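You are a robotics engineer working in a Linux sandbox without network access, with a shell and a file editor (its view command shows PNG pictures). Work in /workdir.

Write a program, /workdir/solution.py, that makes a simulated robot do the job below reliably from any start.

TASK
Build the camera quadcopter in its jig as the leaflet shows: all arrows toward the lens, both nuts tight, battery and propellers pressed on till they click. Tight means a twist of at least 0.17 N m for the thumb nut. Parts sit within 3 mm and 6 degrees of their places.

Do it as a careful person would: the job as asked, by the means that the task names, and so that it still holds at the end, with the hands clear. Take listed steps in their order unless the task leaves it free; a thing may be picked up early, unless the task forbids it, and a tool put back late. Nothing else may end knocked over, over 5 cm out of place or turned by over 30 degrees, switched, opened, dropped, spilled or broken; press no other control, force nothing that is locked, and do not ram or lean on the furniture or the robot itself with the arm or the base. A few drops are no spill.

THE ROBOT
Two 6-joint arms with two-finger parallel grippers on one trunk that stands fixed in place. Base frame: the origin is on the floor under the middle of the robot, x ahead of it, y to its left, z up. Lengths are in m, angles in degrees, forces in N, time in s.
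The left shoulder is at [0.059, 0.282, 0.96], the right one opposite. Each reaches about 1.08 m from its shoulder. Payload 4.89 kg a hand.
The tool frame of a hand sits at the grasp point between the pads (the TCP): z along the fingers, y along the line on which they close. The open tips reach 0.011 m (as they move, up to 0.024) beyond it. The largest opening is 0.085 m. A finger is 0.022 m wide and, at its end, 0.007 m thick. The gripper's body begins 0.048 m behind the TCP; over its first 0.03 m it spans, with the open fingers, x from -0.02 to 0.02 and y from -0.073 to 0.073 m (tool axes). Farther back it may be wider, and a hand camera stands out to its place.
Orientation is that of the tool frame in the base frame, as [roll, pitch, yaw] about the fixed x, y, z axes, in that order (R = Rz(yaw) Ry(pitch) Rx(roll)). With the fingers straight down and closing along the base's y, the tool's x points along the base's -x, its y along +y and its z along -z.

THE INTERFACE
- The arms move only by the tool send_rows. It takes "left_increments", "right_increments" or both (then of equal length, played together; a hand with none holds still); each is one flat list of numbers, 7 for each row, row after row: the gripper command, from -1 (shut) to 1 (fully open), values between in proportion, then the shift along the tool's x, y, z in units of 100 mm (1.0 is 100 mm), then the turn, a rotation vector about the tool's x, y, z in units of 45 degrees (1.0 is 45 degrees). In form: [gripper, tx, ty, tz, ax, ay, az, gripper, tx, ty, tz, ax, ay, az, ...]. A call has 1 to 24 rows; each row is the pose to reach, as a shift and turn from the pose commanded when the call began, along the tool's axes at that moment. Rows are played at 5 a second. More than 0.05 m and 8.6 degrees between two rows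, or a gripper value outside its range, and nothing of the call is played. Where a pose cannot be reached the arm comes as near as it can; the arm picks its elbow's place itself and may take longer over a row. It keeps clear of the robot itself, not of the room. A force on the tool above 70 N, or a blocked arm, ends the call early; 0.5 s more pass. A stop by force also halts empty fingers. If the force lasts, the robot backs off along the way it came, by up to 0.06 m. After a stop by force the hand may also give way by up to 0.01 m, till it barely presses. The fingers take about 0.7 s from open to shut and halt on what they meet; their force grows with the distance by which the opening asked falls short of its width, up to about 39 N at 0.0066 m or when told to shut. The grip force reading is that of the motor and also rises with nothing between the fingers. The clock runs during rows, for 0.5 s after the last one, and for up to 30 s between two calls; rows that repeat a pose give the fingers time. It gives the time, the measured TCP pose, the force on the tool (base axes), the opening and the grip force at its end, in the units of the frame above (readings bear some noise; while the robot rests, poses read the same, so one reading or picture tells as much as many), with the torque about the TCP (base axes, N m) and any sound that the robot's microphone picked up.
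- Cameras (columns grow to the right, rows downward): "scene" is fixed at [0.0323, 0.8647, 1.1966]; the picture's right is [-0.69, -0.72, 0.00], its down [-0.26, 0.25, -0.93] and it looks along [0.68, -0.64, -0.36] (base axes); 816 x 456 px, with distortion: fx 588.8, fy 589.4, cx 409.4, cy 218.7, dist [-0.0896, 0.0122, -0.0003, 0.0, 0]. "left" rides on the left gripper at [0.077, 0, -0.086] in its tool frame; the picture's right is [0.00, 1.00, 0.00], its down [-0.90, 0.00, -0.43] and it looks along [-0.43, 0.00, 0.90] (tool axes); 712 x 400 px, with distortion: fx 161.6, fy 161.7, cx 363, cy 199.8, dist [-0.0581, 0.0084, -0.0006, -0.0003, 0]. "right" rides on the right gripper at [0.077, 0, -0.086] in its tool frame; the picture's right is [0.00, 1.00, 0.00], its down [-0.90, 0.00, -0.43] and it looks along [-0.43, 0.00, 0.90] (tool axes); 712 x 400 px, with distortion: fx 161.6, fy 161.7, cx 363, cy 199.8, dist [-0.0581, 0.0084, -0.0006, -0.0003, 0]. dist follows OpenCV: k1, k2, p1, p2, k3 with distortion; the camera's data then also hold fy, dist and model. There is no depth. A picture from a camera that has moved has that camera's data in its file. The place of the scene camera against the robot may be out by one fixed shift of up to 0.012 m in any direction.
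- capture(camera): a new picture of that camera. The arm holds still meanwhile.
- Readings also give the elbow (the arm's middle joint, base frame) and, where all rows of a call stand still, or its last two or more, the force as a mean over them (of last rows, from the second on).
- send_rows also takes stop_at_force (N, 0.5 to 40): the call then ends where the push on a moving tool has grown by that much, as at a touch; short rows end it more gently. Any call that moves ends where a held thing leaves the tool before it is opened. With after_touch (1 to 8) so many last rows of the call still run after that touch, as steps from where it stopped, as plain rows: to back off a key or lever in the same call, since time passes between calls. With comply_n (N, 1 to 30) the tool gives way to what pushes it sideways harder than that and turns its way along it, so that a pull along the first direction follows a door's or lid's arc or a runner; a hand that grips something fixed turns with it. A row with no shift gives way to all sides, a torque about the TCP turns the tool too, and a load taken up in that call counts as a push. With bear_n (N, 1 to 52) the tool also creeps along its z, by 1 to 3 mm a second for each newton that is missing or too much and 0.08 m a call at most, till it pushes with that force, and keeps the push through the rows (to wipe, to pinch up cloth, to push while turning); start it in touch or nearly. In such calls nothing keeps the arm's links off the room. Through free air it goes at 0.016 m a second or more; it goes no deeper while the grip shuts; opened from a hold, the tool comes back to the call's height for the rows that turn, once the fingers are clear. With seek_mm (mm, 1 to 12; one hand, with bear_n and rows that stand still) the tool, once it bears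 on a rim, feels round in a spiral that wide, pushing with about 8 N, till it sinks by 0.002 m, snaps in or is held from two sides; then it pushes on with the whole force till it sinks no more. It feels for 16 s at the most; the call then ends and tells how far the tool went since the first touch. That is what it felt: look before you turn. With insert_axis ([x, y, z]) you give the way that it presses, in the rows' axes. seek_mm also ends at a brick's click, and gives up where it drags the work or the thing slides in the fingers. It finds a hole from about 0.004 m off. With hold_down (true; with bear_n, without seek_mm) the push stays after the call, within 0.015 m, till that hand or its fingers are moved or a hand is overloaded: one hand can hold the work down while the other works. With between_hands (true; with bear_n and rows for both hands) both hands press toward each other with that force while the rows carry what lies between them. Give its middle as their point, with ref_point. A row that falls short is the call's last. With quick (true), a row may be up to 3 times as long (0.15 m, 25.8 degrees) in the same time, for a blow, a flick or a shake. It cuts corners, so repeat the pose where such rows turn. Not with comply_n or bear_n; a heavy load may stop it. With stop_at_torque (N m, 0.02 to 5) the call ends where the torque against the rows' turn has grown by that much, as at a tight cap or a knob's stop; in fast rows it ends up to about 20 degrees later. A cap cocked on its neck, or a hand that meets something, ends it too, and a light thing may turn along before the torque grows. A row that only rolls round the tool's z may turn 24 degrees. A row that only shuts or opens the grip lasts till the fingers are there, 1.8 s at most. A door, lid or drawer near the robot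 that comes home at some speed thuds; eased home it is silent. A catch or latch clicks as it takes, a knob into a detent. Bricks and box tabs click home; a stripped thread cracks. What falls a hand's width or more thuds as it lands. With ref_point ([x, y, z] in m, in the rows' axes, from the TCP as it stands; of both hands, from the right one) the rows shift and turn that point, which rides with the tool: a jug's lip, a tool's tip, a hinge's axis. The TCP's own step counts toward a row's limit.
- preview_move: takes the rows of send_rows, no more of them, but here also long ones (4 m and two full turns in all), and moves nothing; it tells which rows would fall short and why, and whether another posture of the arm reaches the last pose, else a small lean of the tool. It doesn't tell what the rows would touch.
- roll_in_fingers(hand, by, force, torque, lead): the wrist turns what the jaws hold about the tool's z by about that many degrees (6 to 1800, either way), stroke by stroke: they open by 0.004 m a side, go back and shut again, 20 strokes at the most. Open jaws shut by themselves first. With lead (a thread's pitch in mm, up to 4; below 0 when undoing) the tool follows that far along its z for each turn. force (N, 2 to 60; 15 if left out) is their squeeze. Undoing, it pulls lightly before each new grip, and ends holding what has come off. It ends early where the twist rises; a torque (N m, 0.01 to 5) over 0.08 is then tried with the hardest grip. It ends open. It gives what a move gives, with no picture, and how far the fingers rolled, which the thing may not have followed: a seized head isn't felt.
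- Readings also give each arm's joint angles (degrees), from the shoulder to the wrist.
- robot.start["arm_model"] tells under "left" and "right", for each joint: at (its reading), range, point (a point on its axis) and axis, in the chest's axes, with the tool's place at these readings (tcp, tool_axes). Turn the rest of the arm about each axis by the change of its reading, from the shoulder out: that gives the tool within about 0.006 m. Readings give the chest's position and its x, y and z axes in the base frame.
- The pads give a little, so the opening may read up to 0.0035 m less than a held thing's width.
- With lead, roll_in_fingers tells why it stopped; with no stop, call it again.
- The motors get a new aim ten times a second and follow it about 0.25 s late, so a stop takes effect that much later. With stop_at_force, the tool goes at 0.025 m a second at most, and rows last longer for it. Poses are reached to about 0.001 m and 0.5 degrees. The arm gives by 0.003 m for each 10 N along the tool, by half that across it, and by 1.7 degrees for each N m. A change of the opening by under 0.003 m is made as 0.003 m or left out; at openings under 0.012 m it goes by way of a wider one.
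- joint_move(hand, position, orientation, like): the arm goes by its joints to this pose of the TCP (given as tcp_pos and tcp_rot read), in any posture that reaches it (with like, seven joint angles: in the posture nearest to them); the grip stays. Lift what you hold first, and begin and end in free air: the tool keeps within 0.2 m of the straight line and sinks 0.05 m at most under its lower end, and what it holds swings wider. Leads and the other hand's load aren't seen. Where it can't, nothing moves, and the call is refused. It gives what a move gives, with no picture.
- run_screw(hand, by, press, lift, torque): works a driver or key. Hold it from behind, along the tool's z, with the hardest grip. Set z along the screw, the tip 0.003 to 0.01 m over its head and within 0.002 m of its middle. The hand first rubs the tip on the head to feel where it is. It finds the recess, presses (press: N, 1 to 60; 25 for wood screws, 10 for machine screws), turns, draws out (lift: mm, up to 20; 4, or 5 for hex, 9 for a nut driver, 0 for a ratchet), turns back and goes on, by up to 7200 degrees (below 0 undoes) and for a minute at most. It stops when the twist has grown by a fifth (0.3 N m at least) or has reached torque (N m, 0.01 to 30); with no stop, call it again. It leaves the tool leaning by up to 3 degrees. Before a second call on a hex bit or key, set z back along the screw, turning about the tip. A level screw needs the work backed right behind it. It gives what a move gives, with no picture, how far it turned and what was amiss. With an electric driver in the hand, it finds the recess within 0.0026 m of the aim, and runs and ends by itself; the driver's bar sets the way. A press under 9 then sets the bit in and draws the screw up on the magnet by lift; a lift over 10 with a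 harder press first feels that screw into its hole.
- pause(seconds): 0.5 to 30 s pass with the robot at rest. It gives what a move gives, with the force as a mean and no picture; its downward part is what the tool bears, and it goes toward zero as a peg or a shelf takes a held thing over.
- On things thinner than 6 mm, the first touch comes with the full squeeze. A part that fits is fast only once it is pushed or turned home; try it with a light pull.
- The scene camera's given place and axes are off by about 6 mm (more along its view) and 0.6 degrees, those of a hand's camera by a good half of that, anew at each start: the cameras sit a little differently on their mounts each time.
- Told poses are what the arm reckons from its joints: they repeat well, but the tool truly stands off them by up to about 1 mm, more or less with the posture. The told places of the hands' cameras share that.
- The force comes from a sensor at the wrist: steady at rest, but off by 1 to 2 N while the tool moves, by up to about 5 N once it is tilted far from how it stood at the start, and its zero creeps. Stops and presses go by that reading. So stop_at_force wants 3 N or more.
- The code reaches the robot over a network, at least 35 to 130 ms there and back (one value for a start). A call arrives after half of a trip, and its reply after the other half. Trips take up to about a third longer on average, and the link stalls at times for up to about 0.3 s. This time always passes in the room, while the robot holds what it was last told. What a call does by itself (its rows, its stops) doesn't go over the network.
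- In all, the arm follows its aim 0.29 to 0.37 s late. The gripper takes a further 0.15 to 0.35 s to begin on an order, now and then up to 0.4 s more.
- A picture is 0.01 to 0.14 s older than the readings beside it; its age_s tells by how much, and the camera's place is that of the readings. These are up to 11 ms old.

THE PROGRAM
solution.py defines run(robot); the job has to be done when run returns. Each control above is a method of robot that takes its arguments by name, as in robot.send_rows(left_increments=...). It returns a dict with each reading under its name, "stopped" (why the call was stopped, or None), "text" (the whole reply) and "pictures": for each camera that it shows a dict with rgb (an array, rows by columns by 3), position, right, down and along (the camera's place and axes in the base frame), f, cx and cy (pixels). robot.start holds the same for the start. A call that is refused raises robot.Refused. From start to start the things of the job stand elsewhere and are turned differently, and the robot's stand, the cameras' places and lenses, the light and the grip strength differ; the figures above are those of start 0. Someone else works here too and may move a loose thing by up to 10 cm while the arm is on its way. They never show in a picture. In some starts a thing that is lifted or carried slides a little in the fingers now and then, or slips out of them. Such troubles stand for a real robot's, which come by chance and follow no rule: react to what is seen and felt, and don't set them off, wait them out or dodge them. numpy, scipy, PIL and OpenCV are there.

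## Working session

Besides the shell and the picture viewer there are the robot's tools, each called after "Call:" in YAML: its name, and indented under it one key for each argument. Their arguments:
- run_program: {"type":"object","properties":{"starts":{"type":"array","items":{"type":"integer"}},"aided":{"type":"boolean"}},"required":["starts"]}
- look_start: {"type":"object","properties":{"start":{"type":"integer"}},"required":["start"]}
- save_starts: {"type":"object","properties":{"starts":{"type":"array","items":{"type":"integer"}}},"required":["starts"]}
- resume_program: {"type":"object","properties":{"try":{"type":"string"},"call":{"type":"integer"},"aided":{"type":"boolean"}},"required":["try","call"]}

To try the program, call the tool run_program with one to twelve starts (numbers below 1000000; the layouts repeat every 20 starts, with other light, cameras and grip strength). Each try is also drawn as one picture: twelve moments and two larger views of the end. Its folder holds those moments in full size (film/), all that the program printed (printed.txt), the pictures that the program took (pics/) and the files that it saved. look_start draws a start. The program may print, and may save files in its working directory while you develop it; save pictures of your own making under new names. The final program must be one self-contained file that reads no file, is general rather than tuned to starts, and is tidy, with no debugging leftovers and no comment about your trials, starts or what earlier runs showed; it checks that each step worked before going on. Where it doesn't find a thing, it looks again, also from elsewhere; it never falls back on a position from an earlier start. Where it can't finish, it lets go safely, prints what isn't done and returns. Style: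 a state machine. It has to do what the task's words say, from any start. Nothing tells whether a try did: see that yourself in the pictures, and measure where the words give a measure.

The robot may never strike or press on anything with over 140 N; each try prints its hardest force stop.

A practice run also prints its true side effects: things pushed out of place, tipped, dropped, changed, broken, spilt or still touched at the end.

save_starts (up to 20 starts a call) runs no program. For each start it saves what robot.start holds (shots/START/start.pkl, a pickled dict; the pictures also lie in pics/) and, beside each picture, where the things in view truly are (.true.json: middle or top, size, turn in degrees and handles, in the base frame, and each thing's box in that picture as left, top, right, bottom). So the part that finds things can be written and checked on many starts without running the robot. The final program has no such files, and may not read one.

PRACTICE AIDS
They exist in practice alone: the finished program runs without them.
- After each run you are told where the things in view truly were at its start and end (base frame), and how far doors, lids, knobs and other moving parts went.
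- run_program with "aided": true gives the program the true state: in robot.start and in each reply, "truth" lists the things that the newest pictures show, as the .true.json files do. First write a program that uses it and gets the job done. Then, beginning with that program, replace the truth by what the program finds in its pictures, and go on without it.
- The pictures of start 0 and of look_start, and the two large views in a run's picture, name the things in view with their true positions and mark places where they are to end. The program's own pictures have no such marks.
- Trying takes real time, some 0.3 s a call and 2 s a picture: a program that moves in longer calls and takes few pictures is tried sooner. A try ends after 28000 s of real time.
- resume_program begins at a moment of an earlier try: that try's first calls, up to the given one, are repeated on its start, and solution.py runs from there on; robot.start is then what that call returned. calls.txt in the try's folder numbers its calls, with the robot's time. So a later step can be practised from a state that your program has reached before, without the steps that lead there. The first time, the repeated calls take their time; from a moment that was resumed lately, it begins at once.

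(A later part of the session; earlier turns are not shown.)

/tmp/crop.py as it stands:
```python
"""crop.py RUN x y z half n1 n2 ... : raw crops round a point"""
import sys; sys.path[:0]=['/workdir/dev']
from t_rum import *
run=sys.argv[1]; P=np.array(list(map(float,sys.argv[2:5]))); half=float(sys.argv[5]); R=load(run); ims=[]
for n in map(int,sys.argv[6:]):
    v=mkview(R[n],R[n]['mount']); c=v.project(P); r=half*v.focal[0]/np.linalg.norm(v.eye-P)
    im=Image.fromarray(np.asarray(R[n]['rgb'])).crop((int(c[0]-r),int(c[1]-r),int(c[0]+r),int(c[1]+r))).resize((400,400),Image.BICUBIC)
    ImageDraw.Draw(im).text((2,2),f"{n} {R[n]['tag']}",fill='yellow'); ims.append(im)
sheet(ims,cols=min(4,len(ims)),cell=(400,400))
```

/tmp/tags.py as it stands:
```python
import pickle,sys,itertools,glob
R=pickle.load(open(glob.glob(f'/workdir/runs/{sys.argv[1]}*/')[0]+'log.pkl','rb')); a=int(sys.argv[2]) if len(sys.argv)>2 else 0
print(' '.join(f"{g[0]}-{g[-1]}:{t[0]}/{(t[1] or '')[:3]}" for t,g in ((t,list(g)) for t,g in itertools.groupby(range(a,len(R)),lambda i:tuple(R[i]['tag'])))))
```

View /tmp/a.png

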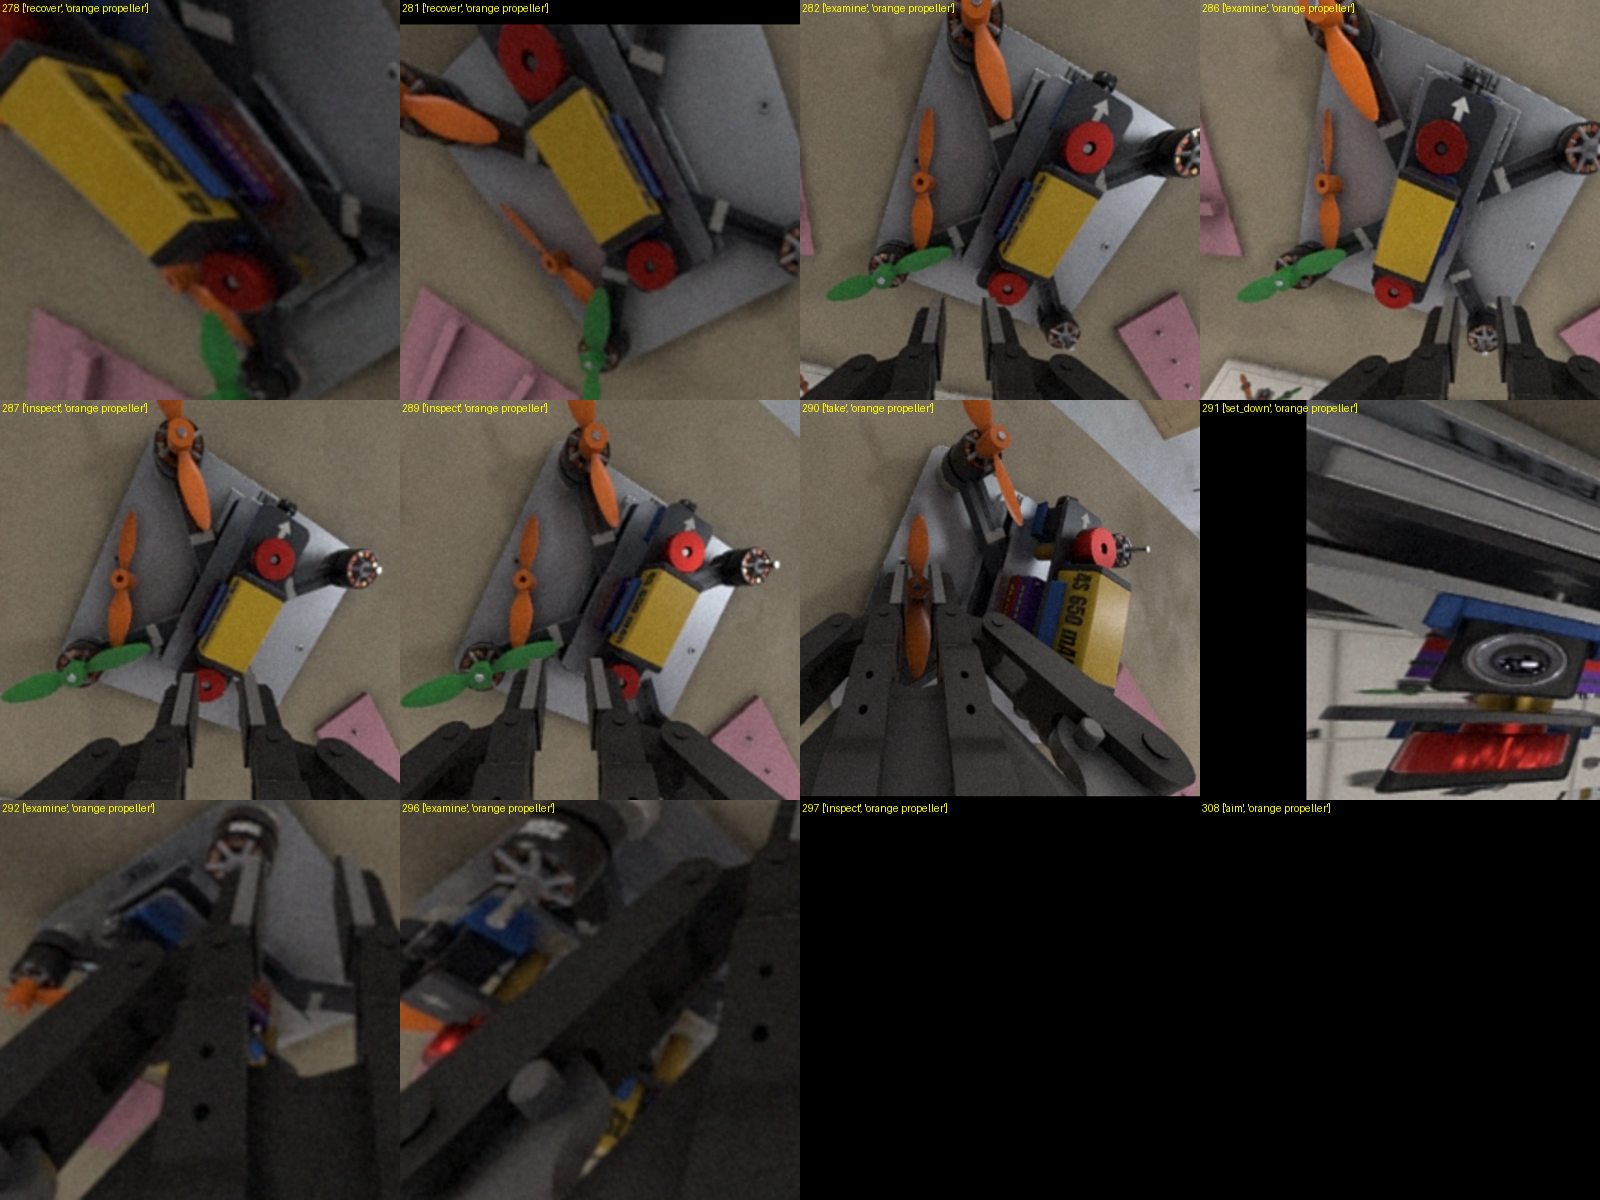

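```bash
cd /workdir; awk '/STRESS drop orange/{p=1} p' runs/045_start216/log.txt | grep -v "^lag\|^grounded\|CHECKP\|^== choose" | cut -c1-190 | head -150; python /tmp/tags.py 045_start216 200
```

```text
STRESS drop orange propeller [ 94.91   4.24 100.84]
SETBACK the orange propeller slipped out of the fingers
== recover t=1509 call=734 cpu=132
   > 735 pause {'seconds': 1} 
== search t=1522 call=745 cpu=137
remeasure green propeller 3 [0.74] [-0.15  0.15  0.   -0.    0.   -0.08] 0.0
found [('gre', 0.74), ('ora', 0.54)]
== examine t=1566 call=786 cpu=141
rummage orange propeller [(2.64, 0.81, 889, 157), (2.64, 0.81, 891, 158), (2.63, 0.81, 889, 157), (2.63, 0.81, 889, 157)]
examined orange propeller [632.34  33.6  755.29] 157.19 0.81 5
choose orange propeller relay right 21.16 0 [0.63 0.03 0.76] [ 0.57 -0.01  0.82] tilts [157.  80.  49.  70.]
== inspect t=1579 call=796 cpu=153
remeasure orange propeller 3 [0.82] [ 0.1   0.27  0.36 -0.3  -0.13 -0.12] 157.46
choose orange propeller relay right 19.39 0 [0.63 0.03 0.76] [ 0.57 -0.01  0.82] tilts [157.  80.  49.  70.]
== take t=1598 call=802 cpu=155
down [-0.64  0.55 -0.25  0.18  0.08 -0.18] [-2.   0.8 -0.4]
shut 2.0 15.8 [-2.6  0.8 -0.1] 22.6
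SETBACK the fingers did not close on the orange propeller as they should
== recover t=1606 call=805 cpu=155
   > 806 pause {'seconds': 1} 
choose orange propeller relay left 22.27 0 [0.63 0.03 0.76] [0.56 0.15 0.82] tilts [157.  80.  49.  70.]
== inspect t=1610 call=808 cpu=157
remeasure orange propeller 3 [0.84] [-0.51  2.28  2.22  2.7   1.19 -1.86] 154.93
choose orange propeller relay left 18.24 0 [0.63 0.04 0.76] [0.59 0.12 0.8 ] tilts [155.  80.  51.  70.]
== take t=1643 call=821 cpu=161
down [-0.5  -0.95  0.37 -0.05  0.03 -0.02] [-3.8 -1.   0.8]
shut 13.3 14.0 [-1.7  0.3 -1.2] 28.8
hold [ 0.55  0.1   0.58 -0.09  0.45  0.4 ] sight [ 0.27  0.14  1.1  -0.1   0.34  0.39] 0.53
== set_down t=1658 call=827 cpu=161
slide [ 0.32 -0.   -0.42 -0.01  0.48 -0.06] px 0.18 [0.79 0.66 0.64 0.63 0.61 0.6  0.62 0.56 0.56]
   > 830 send_rows {'stop_at_force': 3.5} stopped in row 14 (left hand): F
set [ 0.66 -0.28 -0.22 -0.38  0.09 -0.13] [ 2.3 -0.4 -2.2]
== examine t=1670 call=832 cpu=162
rummage orange propeller [(2.69, 0.75, 533, 96), (2.61, 0.76, 521, 96), (2.59, 0.75, 517, 95), (2.04, 0.52, 488, 85)]
examined orange propeller [608.82 109.41 747.46] 95.79 0.75 5
choose orange propeller relay right 12.78 0 [0.61 0.11 0.75] [0.58 0.19 0.77] tilts [96. 40. 19. 50.]
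== inspect t=1681 call=842 cpu=167
remeasure orange propeller 3 [0.75] [ 0.08  0.5   0.3   2.08  0.37 -0.31] 97.89
choose orange propeller relay right 10.8 0 [0.61 0.11 0.75] [0.58 0.19 0.77] tilts [98. 40. 20. 50.]
== take t=1700 call=851 cpu=168
down [-0.04  0.22  0.36  0.02 -0.09  0.09] [-0.1  0.1  0.2]
shut 12.8 13.0 [0.  0.  0.3] 28.8
hold [ 0.23 -0.04  0.17 -0.61  0.22 -0.  ] sight [ 0.3  -0.05  0.21 -0.63  0.63  0.01] 0.54
== set_down t=1708 call=856 cpu=168
slide [-0.87 -0.01 -0.46  0.03  2.   -0.06] px 1.35 [0.72 0.6  0.37 0.56 0.57 0.42 0.57 0.31 0.24]
   > 859 send_rows {'stop_at_force': 3.5} stopped in row 14 (right hand): F
set [ 1.03 -0.22 -0.79  0.48  0.11  0.11] [-2.   0.8 -1.2]
== examine t=1719 call=861 cpu=168
rummage orange propeller [(2.67, 0.74, 550, 97), (2.67, 0.75, 549, 97), (2.67, 0.75, 549, 97), (2.13, 0.55, 519, 83)]
examined orange propeller [607.14 201.31 747.64] 97.29 0.74 5
choose orange propeller relay right 11.17 0 [0.61 0.2  0.75] [0.6  0.17 0.77] tilts [97. 40.  8. 50.]
== inspect t=1741 call=875 cpu=174
remeasure orange propeller 3 [0.7] [ 0.01  0.27 -1.29 -0.71 -1.56 -0.41] 96.43
choose orange propeller relay right 7.84 0 [0.61 0.2  0.75] [0.6  0.17 0.77] tilts [96. 40.  7. 50.]
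== take t=1759 call=884 cpu=174
down [ 0.5   0.25  0.36 -0.15  0.1  -0.04] [ 0.5  0.8 -0.7]
shut 13.9 14.0 [ 0.1  0.4 -1.3] 29.0
hold [-0.08 -0.21 -0.07 -0.11  0.73  0.33] sight [-0.17 -0.29  0.12 -0.11  1.49  0.31] 0.79
== set_down t=1766 call=889 cpu=174
slide [-0.2  -0.1   0.22 -0.01 -1.49  0.03] px 0.22 [0.91 0.76 0.75 0.76 0.76 0.48 0.74 0.74 0.73]
   > 892 send_rows {'stop_at_force': 3.5} stopped in row 14 (right hand): F
set [ 0.22  0.58  0.15  0.   -0.28 -0.02] [-2.2  1.4  0.1]
== examine t=1776 call=894 cpu=174
rummage orange propeller [(2.78, 0.76, 943, 0), (2.78, 0.74, 943, 0), (2.78, 0.76, 942, 0), (2.78, 0.76, 942, 0)]
examined orange propeller [597.4  175.   746.16] 0.0 0.76 5
choose orange propeller fit left 2.38 0 [0.6  0.18 0.75] [0.81 0.08 0.81] tilts [0. 0. 0. 0.]
== inspect t=1792 call=905 cpu=179
remeasure orange propeller 2 [0.76] [-0.16 -0.07 -0.   -0.    0.    0.  ] 0.0
choose orange propeller fit left 0.38 0 [0.6  0.17 0.75] [0.81 0.08 0.81] tilts [0. 0. 0. 0.]
== take t=1800 call=909 cpu=179
down [-0.33 -0.38  0.01 -0.   -0.    0.05] [ 0.6  0.1 -0.1]
shut 13.6 14.0 [ 0.3  0.4 -0.4] 28.8
hold [-0.09  0.16 -0.03  0.   -0.   -0.47] sight [-0.06  0.19 -1.33 -0.02 -0.01 -0.51] 0.66
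== aim t=1807 call=914 cpu=179
slide [-0.34 -0.07  0.53 -0.02 -0.27  0.03] px 0.12 [0.89 0.74 0.72 0.74 0.73 0.72 0.74 0.73 0.71]
seat [ 0.54 -1.7  -0.11 -0.    0.   -1.14] 0.65
== insert t=1812 call=918 cpu=180
   > 920 send_rows {'stop_at_force': 4} stopped in row 16 (left hand): F
felt [ 0.08  0.12  0.74 -0.28  0.15 -0.25] [0.8 0.1 0. ]
== push t=1818 call=920 cpu=180
   > 921 send_rows {'stop_at_force': 26} heard: snap | stopped in row 13 (left hand): F
pushed [ 0.18  0.22 -1.26 -0.21 -0.07 -0.25] 1
== release t=1821 call=921 cpu=180
== verify t=1824 call=923 cpu=180
seat [ 0.55 -1.54 -0.06 -0.   -0.   -0.96] 0.61
verify [ 0.12 -0.11  0.    0.01 -0.02 -0.1 ] 0.78 [0.78 0.77]
seat [-0.19  0.06  0.03 -0.   -0.   -0.12] 0.58
swing [-0.59 -1.42 -0.1 ]
== regrip t=1827 call=927 cpu=180
== straighten t=1832 call=929 cpu=180
held [ 1.42 -1.11 -0.33 -0.14  0.    0.1 ] [ 0.4 -0.1 -0.4] 13.6
halfway 0.44 [ 3.4 -1.8 -0.7]
swung [ 1.   -1.01  0.  ] 0.37 [ 3.1 -1.6 -1. ] 13.6
== release t=1836 call=932 cpu=181
== verify t=1838 call=934 cpu=181
seat [-0.48 -0.68  0.02 -0.   -0.   -0.57] 0.58
verify [ 0.04  0.17  0.04  0.01 -0.01  0.08] 0.79 [0.79 0.8 ]
seat [-0.36  0.57  0.09 -0.   -0.    0.25] 0.53
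swing [-0.96 -1.29 -0.08]
== regrip t=1842 call=938 cpu=181
== straighten t=1847 call=940 cpu=181
held [ 1.26 -1.06  0.39 -0.22 -0.21 -0.09] [ 0.2  0.2 -0.3] 13.6
halfway 1.5 [ 2.1 -1.6  1.6]
swung [ 0.91 -0.91  0.  ] 0.8 [ 5.7 -5.2  0.7] 13.6
== release t=1850 call=943 cpu=181
== verify t=1855 call=947 cpu=181
seat [-0.86  0.   -0.03 -0.   -0.   -0.13] 0.57
verify [ 0.06  0.09 -0.02  0.02 -0.01  0.01] 0.8 [0.8 0.8]
== record t=1859 call=951 cpu=181
choose green propeller fit left 2.34 0 [0.9  0.36 0.75] [0.65 0.08 0.81] tilts [0. 0. 0. 0.]
== inspect t=1859 call=951 cpu=181
remeasure green propeller 2 [0.75] [-0.   -0.12  0.   -0.   -0.    0.02] 0.0
choose green propeller fit left 0.34 0 [0.9  0.36 0.75] [0.65 0.08 0.81] tilts [0. 0. 0. 0.]
== take t=1864 call=955 cpu=182
down [ 0.55  0.4   0.11  0.   -0.   -0.22] [ 0.6 -0.2 -0.2]
shut 13.6 14.0 [ 0.3 -0.1  0.1] 28.8
hold [-0.13  0.04 -0.03 -0.    0.01  0.43] sight [-0.31  0.05 -0.51  0.   -0.04  0.39] 0.63
== aim t=1871 call=960 cpu=182
STRESS drop green propeller [-51.66 -23.88 119.41]
SETBACK the green propeller slipped out of the fingers
== recover t=1879 call=964 cpu=182
   > 965 pause {'seconds': 1} 
rummage green propeller [(2.64, 0.79, 751, 146), (2.64, 0.78, 756, 147), (2.63, 0.79, 749, 146), (2.63, 0.79, 754, 145)]
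== examine t=1890 call=975 cpu=187
rummage green propeller [(2.69, 0.78, 587, 146), (2.69, 0.78, 587, 146), (2.65, 0.79, 587, 146), (2.1, 0.53, 540, 32)]
examined green propeller [784.7   35.85 772.07] 145.82 0.78 5
choose green propeller relay left 18.02 0 [0.78 0.04 0.77] [0.57 0.1  0.82] tilts [146.  65.  56.  25.]
== inspect t=1906 call=985 cpu=203
remeasure green propeller 3 [0.79] [ 0.05  0.03  0.19 -0.79 -0.04  0.3 ] 146.39
choose green propeller relay left 16.06 0 [0.78 0.04 0.77] [0.57 0.1  0.82] tilts [146.  65.  56.  25.]
== take t=1928 call=991 cpu=206
SETBACK there is no clear way for the left hand
== recover t=1928 call=991 cpu=207
   > 992 pause {'seconds': 1} 
choose green propeller relay left 18.05 0 [0.78 0.04 0.77] [0.6  0.14 0.82] tilts [146.  65.  56.  25.]
== inspect t=1934 call=993 cpu=211
remeasure green propeller 3 [0.78] [ 0.49 -0.05 -0.8   0.24  0.06  0.13] 146.18
choose green propeller relay left 16.96 0 [0.79 0.04 0.77] [0.56 0.07 0.77] tilts [146.  40.  62.  52.]
== take t=1948 call=1000 cpu=217
down [0.7  0.35 0.26 0.21 0.07 0.27] [0.2 1.3 0.3]
shut 2.0 2.0 [1.6 0.2 1.9] 22.0
hold [-0.  0. -0.  0. -0. -0.] sight [-0.39  0.   -1.65  0.   -0.02 -0.  ] 0.15
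== set_down t=1967 call=1006 cpu=218
   > 1007 send_rows {'quick': False} heard: thud
slide [ 4.06  0.    7.38  0.   12.03 -0.  ] px 8.05 [0.11 0.01 0.   0.   0.   0.   0.18 0.17 0.  ]
   > 1010 send_rows {'stop_at_force': 3.5} stopped in row 16 (left hand): F
set [-0.03  0.25 -3.12  0.09  0.07  0.08] [ 0.4  0.2 -2.2]
== examine t=1983 call=1012 cpu=219
rummage green propeller [(2.78, 0.78, 964, 0), (2.78, 0.76, 964, 0), (2.78, 0.76, 964, 0), (2.78, 0.78, 964, 0)]
examined green propeller [586.13 111.11 746.16] 0.0 0.78 5
200-200:take/gre 201-202:aim/gre 203-206:verify/gre 207-209:inspect/ora 210-210:take/ora 211-214:recover/ora 215-234:search/ora 235-239:examine/ora 240-245:inspect/ora 246-246:take/ora 247-247:set_down/ora 248-252:examine/ora 253-255:inspect/ora 256-256:take/ora 257-257:set_down/ora 258-262:examine/ora 263-265:inspect/ora 266-266:take/ora 267-267:set_down/ora 268-272:examine/ora 273-274:inspect/ora 275-275:take/ora 276-277:aim/ora 278-283:verify/ora 284-285:inspect/gre 286-286:take/gre 287-290:recover/gre 291-295:examine/gre 296-301:inspect/gre 302-302:take/gre 303-303:set_down/gre 304-308:examine/gre 309-310:inspect/gre 311-311:take/gre 312-313:aim/gre 314-315:verify/gre 316-325:inspect/gre 326-330:examine/gre 331-333:inspect/gre 334-334:take/gre 335-336:aim/gre 337-342:verify/gre 343-347:examine/gre 348-350:inspect/gre 351-351:take/gre 352-353:aim/gre 354-359:verify/gre 360-364:examine/gre 365-367:inspect/gre 368-368:take/gre 369-370:aim/gre 371-376:verify/gre 377-381:examine/gre 382-384:inspect/gre 385-385:take/gre 386-387:aim/gre 388-393:verify/gre 394-398:examine/gre 399-401:inspect/gre 402-402:take/gre 403-404:aim/gre 405-410:verify/gre 411-416:verify/ora
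```

```bash
cd /workdir; export OMP_NUM_THREADS=1; python /tmp/crop.py 045_start216 0.73 0.0 0.77 0.16 287 289 291 293 296 299 302 303 311 312 314 316
```

```text
(no output)
```

View /tmp/a.png

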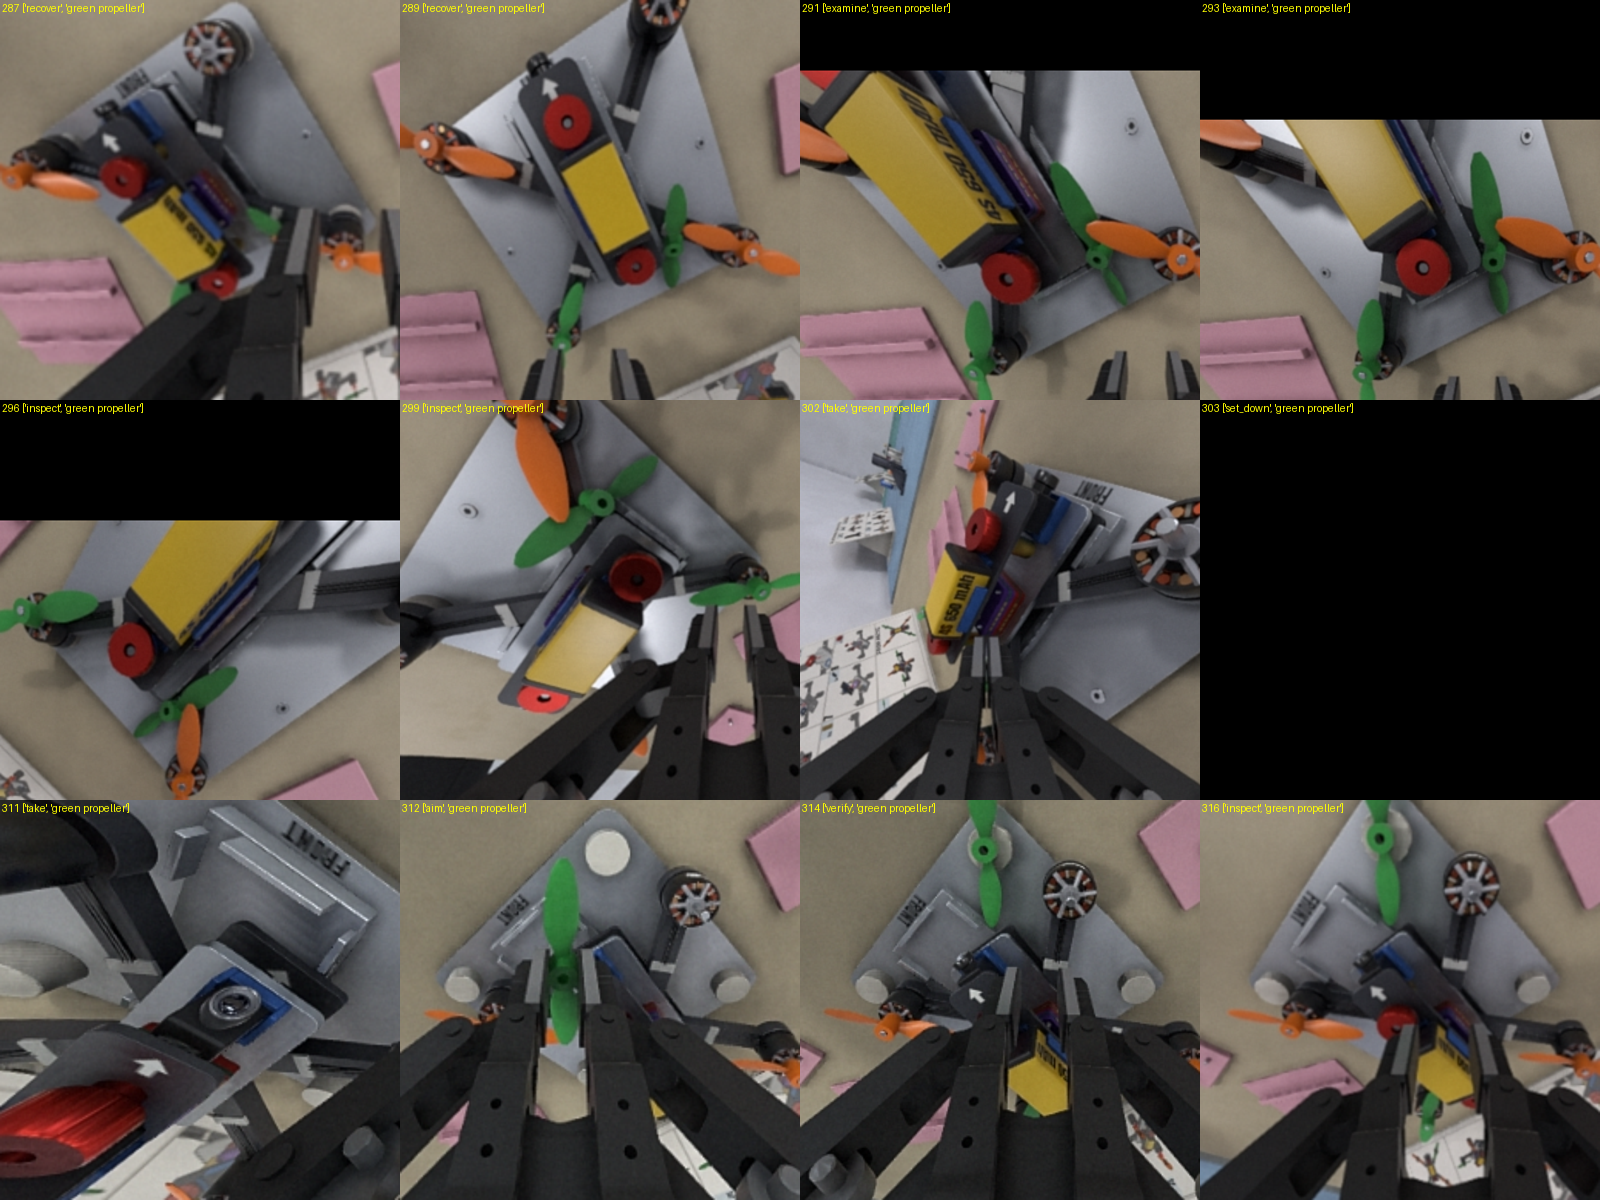

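```bash
cd /workdir; awk '/STRESS drop/{p=1} p' runs/045_start217/log.txt | grep -v "^lag\|^grounded\|CHECKP\|^== choose\|^remeasure\|^down\|^shut\|^hold\|^slide" | cut -c1-190 | head -110; python /tmp/tags.py 045_start217 30
```

```text
STRESS drop motor arm [ 72.11  34.2  110.  ]
   > 196 send_rows {'quick': False} stopped in row 6 (left hand): the held thing left the tool; the commanded pose is now the measured one
SETBACK the motor arm slipped out of the fingers
== recover t=310 call=196 cpu=35
   > 197 pause {'seconds': 1} 
rummage motor arm [(2.19, 0.36, 414, 89), (1.91, 0.34, 421, 86), (1.51, 0.31, 408, 98)]
== examine t=320 call=206 cpu=44
== search t=350 call=224 cpu=59
rummage motor arm [(2.37, 0.3, 518, 119), (0.34, 0.3, 349, 78)]
found [('mot', 0.59), ('cla', 0.62), ('top', 0.71), ('bat', 0.63), ('spe', 0.75), ('fli', 0.77), ('gre', 0.83), ('gre', 0.67), ('ora', 0.68), ('ora', 0.68), ('thu', 0.8), ('thu', 0.78), ('sp
== examine t=420 call=278 cpu=80
rummage motor arm [(2.27, 0.33, 434, 96)]
== examine t=452 call=296 cpu=98
rummage motor arm [(1.13, 0.31, 379, 82)]
== examine t=483 call=314 cpu=113
== search t=511 call=332 cpu=129
rummage motor arm [(1.2, 0.31, 358, 103), (-0.32, 0.3, 356, 78)]
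found [('mot', 0.73), ('cla', 0.63), ('top', 0.7), ('bat', 0.5), ('spe', 0.78), ('fli', 0.74), ('gre', 0.85), ('gre', 0.55), ('ora', 0.7), ('ora', 0.71), ('thu', 0.77), ('thu', 0.84), ('spa'
== examine t=583 call=388 cpu=150
rummage motor arm [(2.07, 0.34, 393, 83)]
== examine t=614 call=406 cpu=165
== search t=643 call=424 cpu=181
rummage motor arm [(2.62, 0.32, 536, 89), (0.64, 0.31, 357, 79)]
found [('mot', 0.62), ('cla', 0.64), ('top', 0.67), ('bat', 0.52), ('spe', 0.79), ('fli', 0.77), ('gre', 0.83), ('gre', 0.75), ('ora', 0.69), ('ora', 0.73), ('thu', 0.77), ('thu', 0.84), ('s
== examine t=713 call=477 cpu=203
== search t=746 call=495 cpu=220
found [('mot', 0.69), ('cla', 0.61), ('top', 0.68), ('bat', 0.52), ('spe', 0.75), ('fli', 0.72), ('gre', 0.84), ('gre', 0.61), ('ora', 0.7), ('ora', 0.68), ('thu', 0.73), ('thu', 0.79), ('sp
choose motor arm fit left 2.63 0 [0.5  0.42 0.76] [0.69 0.16 0.78] tilts [0. 0. 0. 0.]
== inspect t=894 call=590 cpu=259
choose motor arm fit left 0.63 0 [0.5  0.42 0.76] [0.69 0.16 0.78] tilts [0. 0. 0. 0.]
== take t=903 call=595 cpu=259
== aim t=910 call=600 cpu=259
seat [ 0.29 -0.44  0.05  0.    0.    0.12] 0.48
== insert t=920 call=608 cpu=259
   > 612 send_rows {'stop_at_force': 4} stopped in row 9 (left hand): F
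first [-0.25 -0.61  7.08  0.08  0.06  0.  ] [0.1 0.6 2.6]
   > 613 send_rows {'stop_at_force': 7} stopped in row 9 (left hand): F
felt [-0.45  0.09  6.68 -0.14  0.14  0.1 ] [0.2 0.  1.4]
   > 614 send_rows {'bear_n': 8, 'seek_mm': 3} the left tool went since the first touch: [0.0008, 0.0044, -0.0033]
sought [ 0.55  4.49  3.48  1.77 -2.2   0.3 ] [1.  2.5 7.9]
   > 615 send_rows {'stop_at_force': 4} stopped in row 4 (left hand): F
first [-0.55  3.59  3.18  1.72 -2.12  1.  ] [1.1 0.3 2.4]
   > 616 send_rows {'stop_at_force': 7} stopped in row 7 (left hand): F
felt [-0.45  3.99  3.38  1.42 -1.98  0.5 ] [-0.2  0.2  1.5]
   > 617 send_rows {'bear_n': 8, 'seek_mm': 3} the left tool went since the first touch: [0.0028, -0.0011, -0.0006]
sought [ 2.95  2.69  2.78  1.92 -2.19  0.7 ] [1.  2.5 8.3]
   > 618 send_rows {'stop_at_force': 4} stopped in row 4 (left hand): F
first [ 3.35  2.39  3.08  1.72 -1.97  1.5 ] [0.  0.7 2. ]
   > 619 send_rows {'stop_at_force': 7} stopped in row 7 (left hand): F
felt [ 1.25  2.49  2.78  1.78 -2.19  0.7 ] [0.7 0.8 1.2]
== aim t=971 call=620 cpu=259
seat [ 0.05 -0.45  0.22  0.    0.   -0.01] 0.48
== insert t=975 call=624 cpu=260
   > 626 send_rows {'stop_at_force': 4} stopped in row 12 (left hand): F
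felt [-0.   -0.17  0.86 -0.12  0.3   0.02] [ 0.  -0.2  2.1]
== release t=981 call=626 cpu=260
== verify t=984 call=628 cpu=260
seat [ 0.33 -0.71  0.18  0.    0.    0.02] 0.54
verify [-0.12 -0.07  0.04 -0.03  0.   -0.07] 0.41 [0.41 0.41]
== record t=988 call=632 cpu=260
== search t=988 call=632 cpu=260
rummage motor arm [(1.25, 0.31, 365, 78)]
found [('cla', 0.66), ('top', 0.71), ('bat', 0.63), ('spe', 0.79), ('fli', 0.76), ('gre', 0.8), ('gre', 0.7), ('ora', 0.61), ('ora', 0.61), ('thu', 0.71), ('thu', 0.8), ('spa', 0.72), ('spa'
== examine t=1047 call=683 cpu=276
== search t=1073 call=701 cpu=290
rummage motor arm [(0.33, 0.37, -6, 153), (-0.07, 0.34, -33, 148)]
rummage motor arm [(0.29, 0.44, -17, 49), (0.28, 0.41, -18, 49)]
found [('cla', 0.67), ('top', 0.71), ('bat', 0.53), ('spe', 0.73), ('fli', 0.74), ('gre', 0.87), ('gre', 0.62), ('ora', 0.76), ('ora', 0.66), ('thu', 0.78), ('thu', 0.76), ('spa', 0.8), ('sp
== examine t=1202 call=796 cpu=320
== search t=1259 call=821 cpu=330
rummage motor arm [(1.94, 0.32, 375, 80), (0.04, 0.3, 422, 102)]
found [('cla', 0.66), ('top', 0.67), ('bat', 0.54), ('spe', 0.78), ('fli', 0.76), ('gre', 0.84), ('gre', 0.7), ('ora', 0.69), ('ora', 0.63), ('thu', 0.77), ('thu', 0.82), ('spa', 0.77), ('sp
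== examine t=1324 call=875 cpu=348
== search t=1352 call=893 cpu=363
found [('cla', 0.64), ('top', 0.67), ('bat', 0.5), ('spe', 0.78), ('fli', 0.75), ('gre', 0.84), ('gre', 0.68), ('ora', 0.71), ('ora', 0.72), ('thu', 0.68), ('thu', 0.82), ('spa', 0.81), ('sp
== search t=1503 call=991 cpu=396
== finish t=1503 call=991 cpu=396
30-31:survey/ 32-34:inspect/thu 35-35:take/thu 36-36:set_down/thu 37-38:inspect/mot 39-39:take/mot 40-41:aim/mot 42-43:verify/mot 44-46:inspect/cla 47-47:take/cla 48-48:set_down/cla 49-50:inspect/mot 51-51:take/mot 52-53:aim/mot 54-55:verify/mot 56-58:inspect/ora 59-59:take/ora 60-60:set_down/ora 61-62:inspect/mot 63-63:take/mot 64-67:recover/mot 68-76:examine/mot 77-100:search/mot 101-127:examine/mot 128-151:search/mot 152-169:examine/mot 170-193:search/mot 194-202:examine/mot 203-242:search/mot 243-244:inspect/mot 245-245:take/mot 246-249:aim/mot 250-251:verify/mot 252-275:search/ 276-284:examine/ 285-324:search/ 325-333:examine/ 334-357:search/ 358-366:examine/ 367-406:search/
```

```bash
cd /workdir; export OMP_NUM_THREADS=1; python /tmp/crop.py 045_start217 0.63 0.11 0.77 0.1 64 65 66 67 68 69 70 71 72 246 247 250; ls runs/045_start217/*.pkl | tr '\n' ' '
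```

```text
runs/045_start217/ck120.pkl runs/045_start217/ck139.pkl runs/045_start217/ck163.pkl runs/045_start217/ck179.pkl runs/045_start217/ck206.pkl runs/045_start217/ck224.pkl runs/045_start217/ck278.pkl runs/045_start217/ck296.pkl runs/045_start217/ck314.pkl runs/045_start217/ck332.pkl runs/045_start217/ck388.pkl runs/045_start217/ck406.pkl runs/045_start217/ck424.pkl runs/045_start217/ck477.pkl runs/045_start217/ck495.pkl runs/045_start217/ck590.pkl runs/045_start217/ck632.pkl runs/045_start217/ck683.pkl runs/045_start217/ck701.pkl runs/045_start217/ck78.pkl runs/045_start217/ck796.pkl runs/045_start217/ck821.pkl runs/045_start217/ck875.pkl runs/045_start217/ck893.pkl runs/045_start217/ck97.pkl runs/045_start217/ck991.pkl runs/045_start217/log.pkl runs/045_start217/shown.pkl 
```

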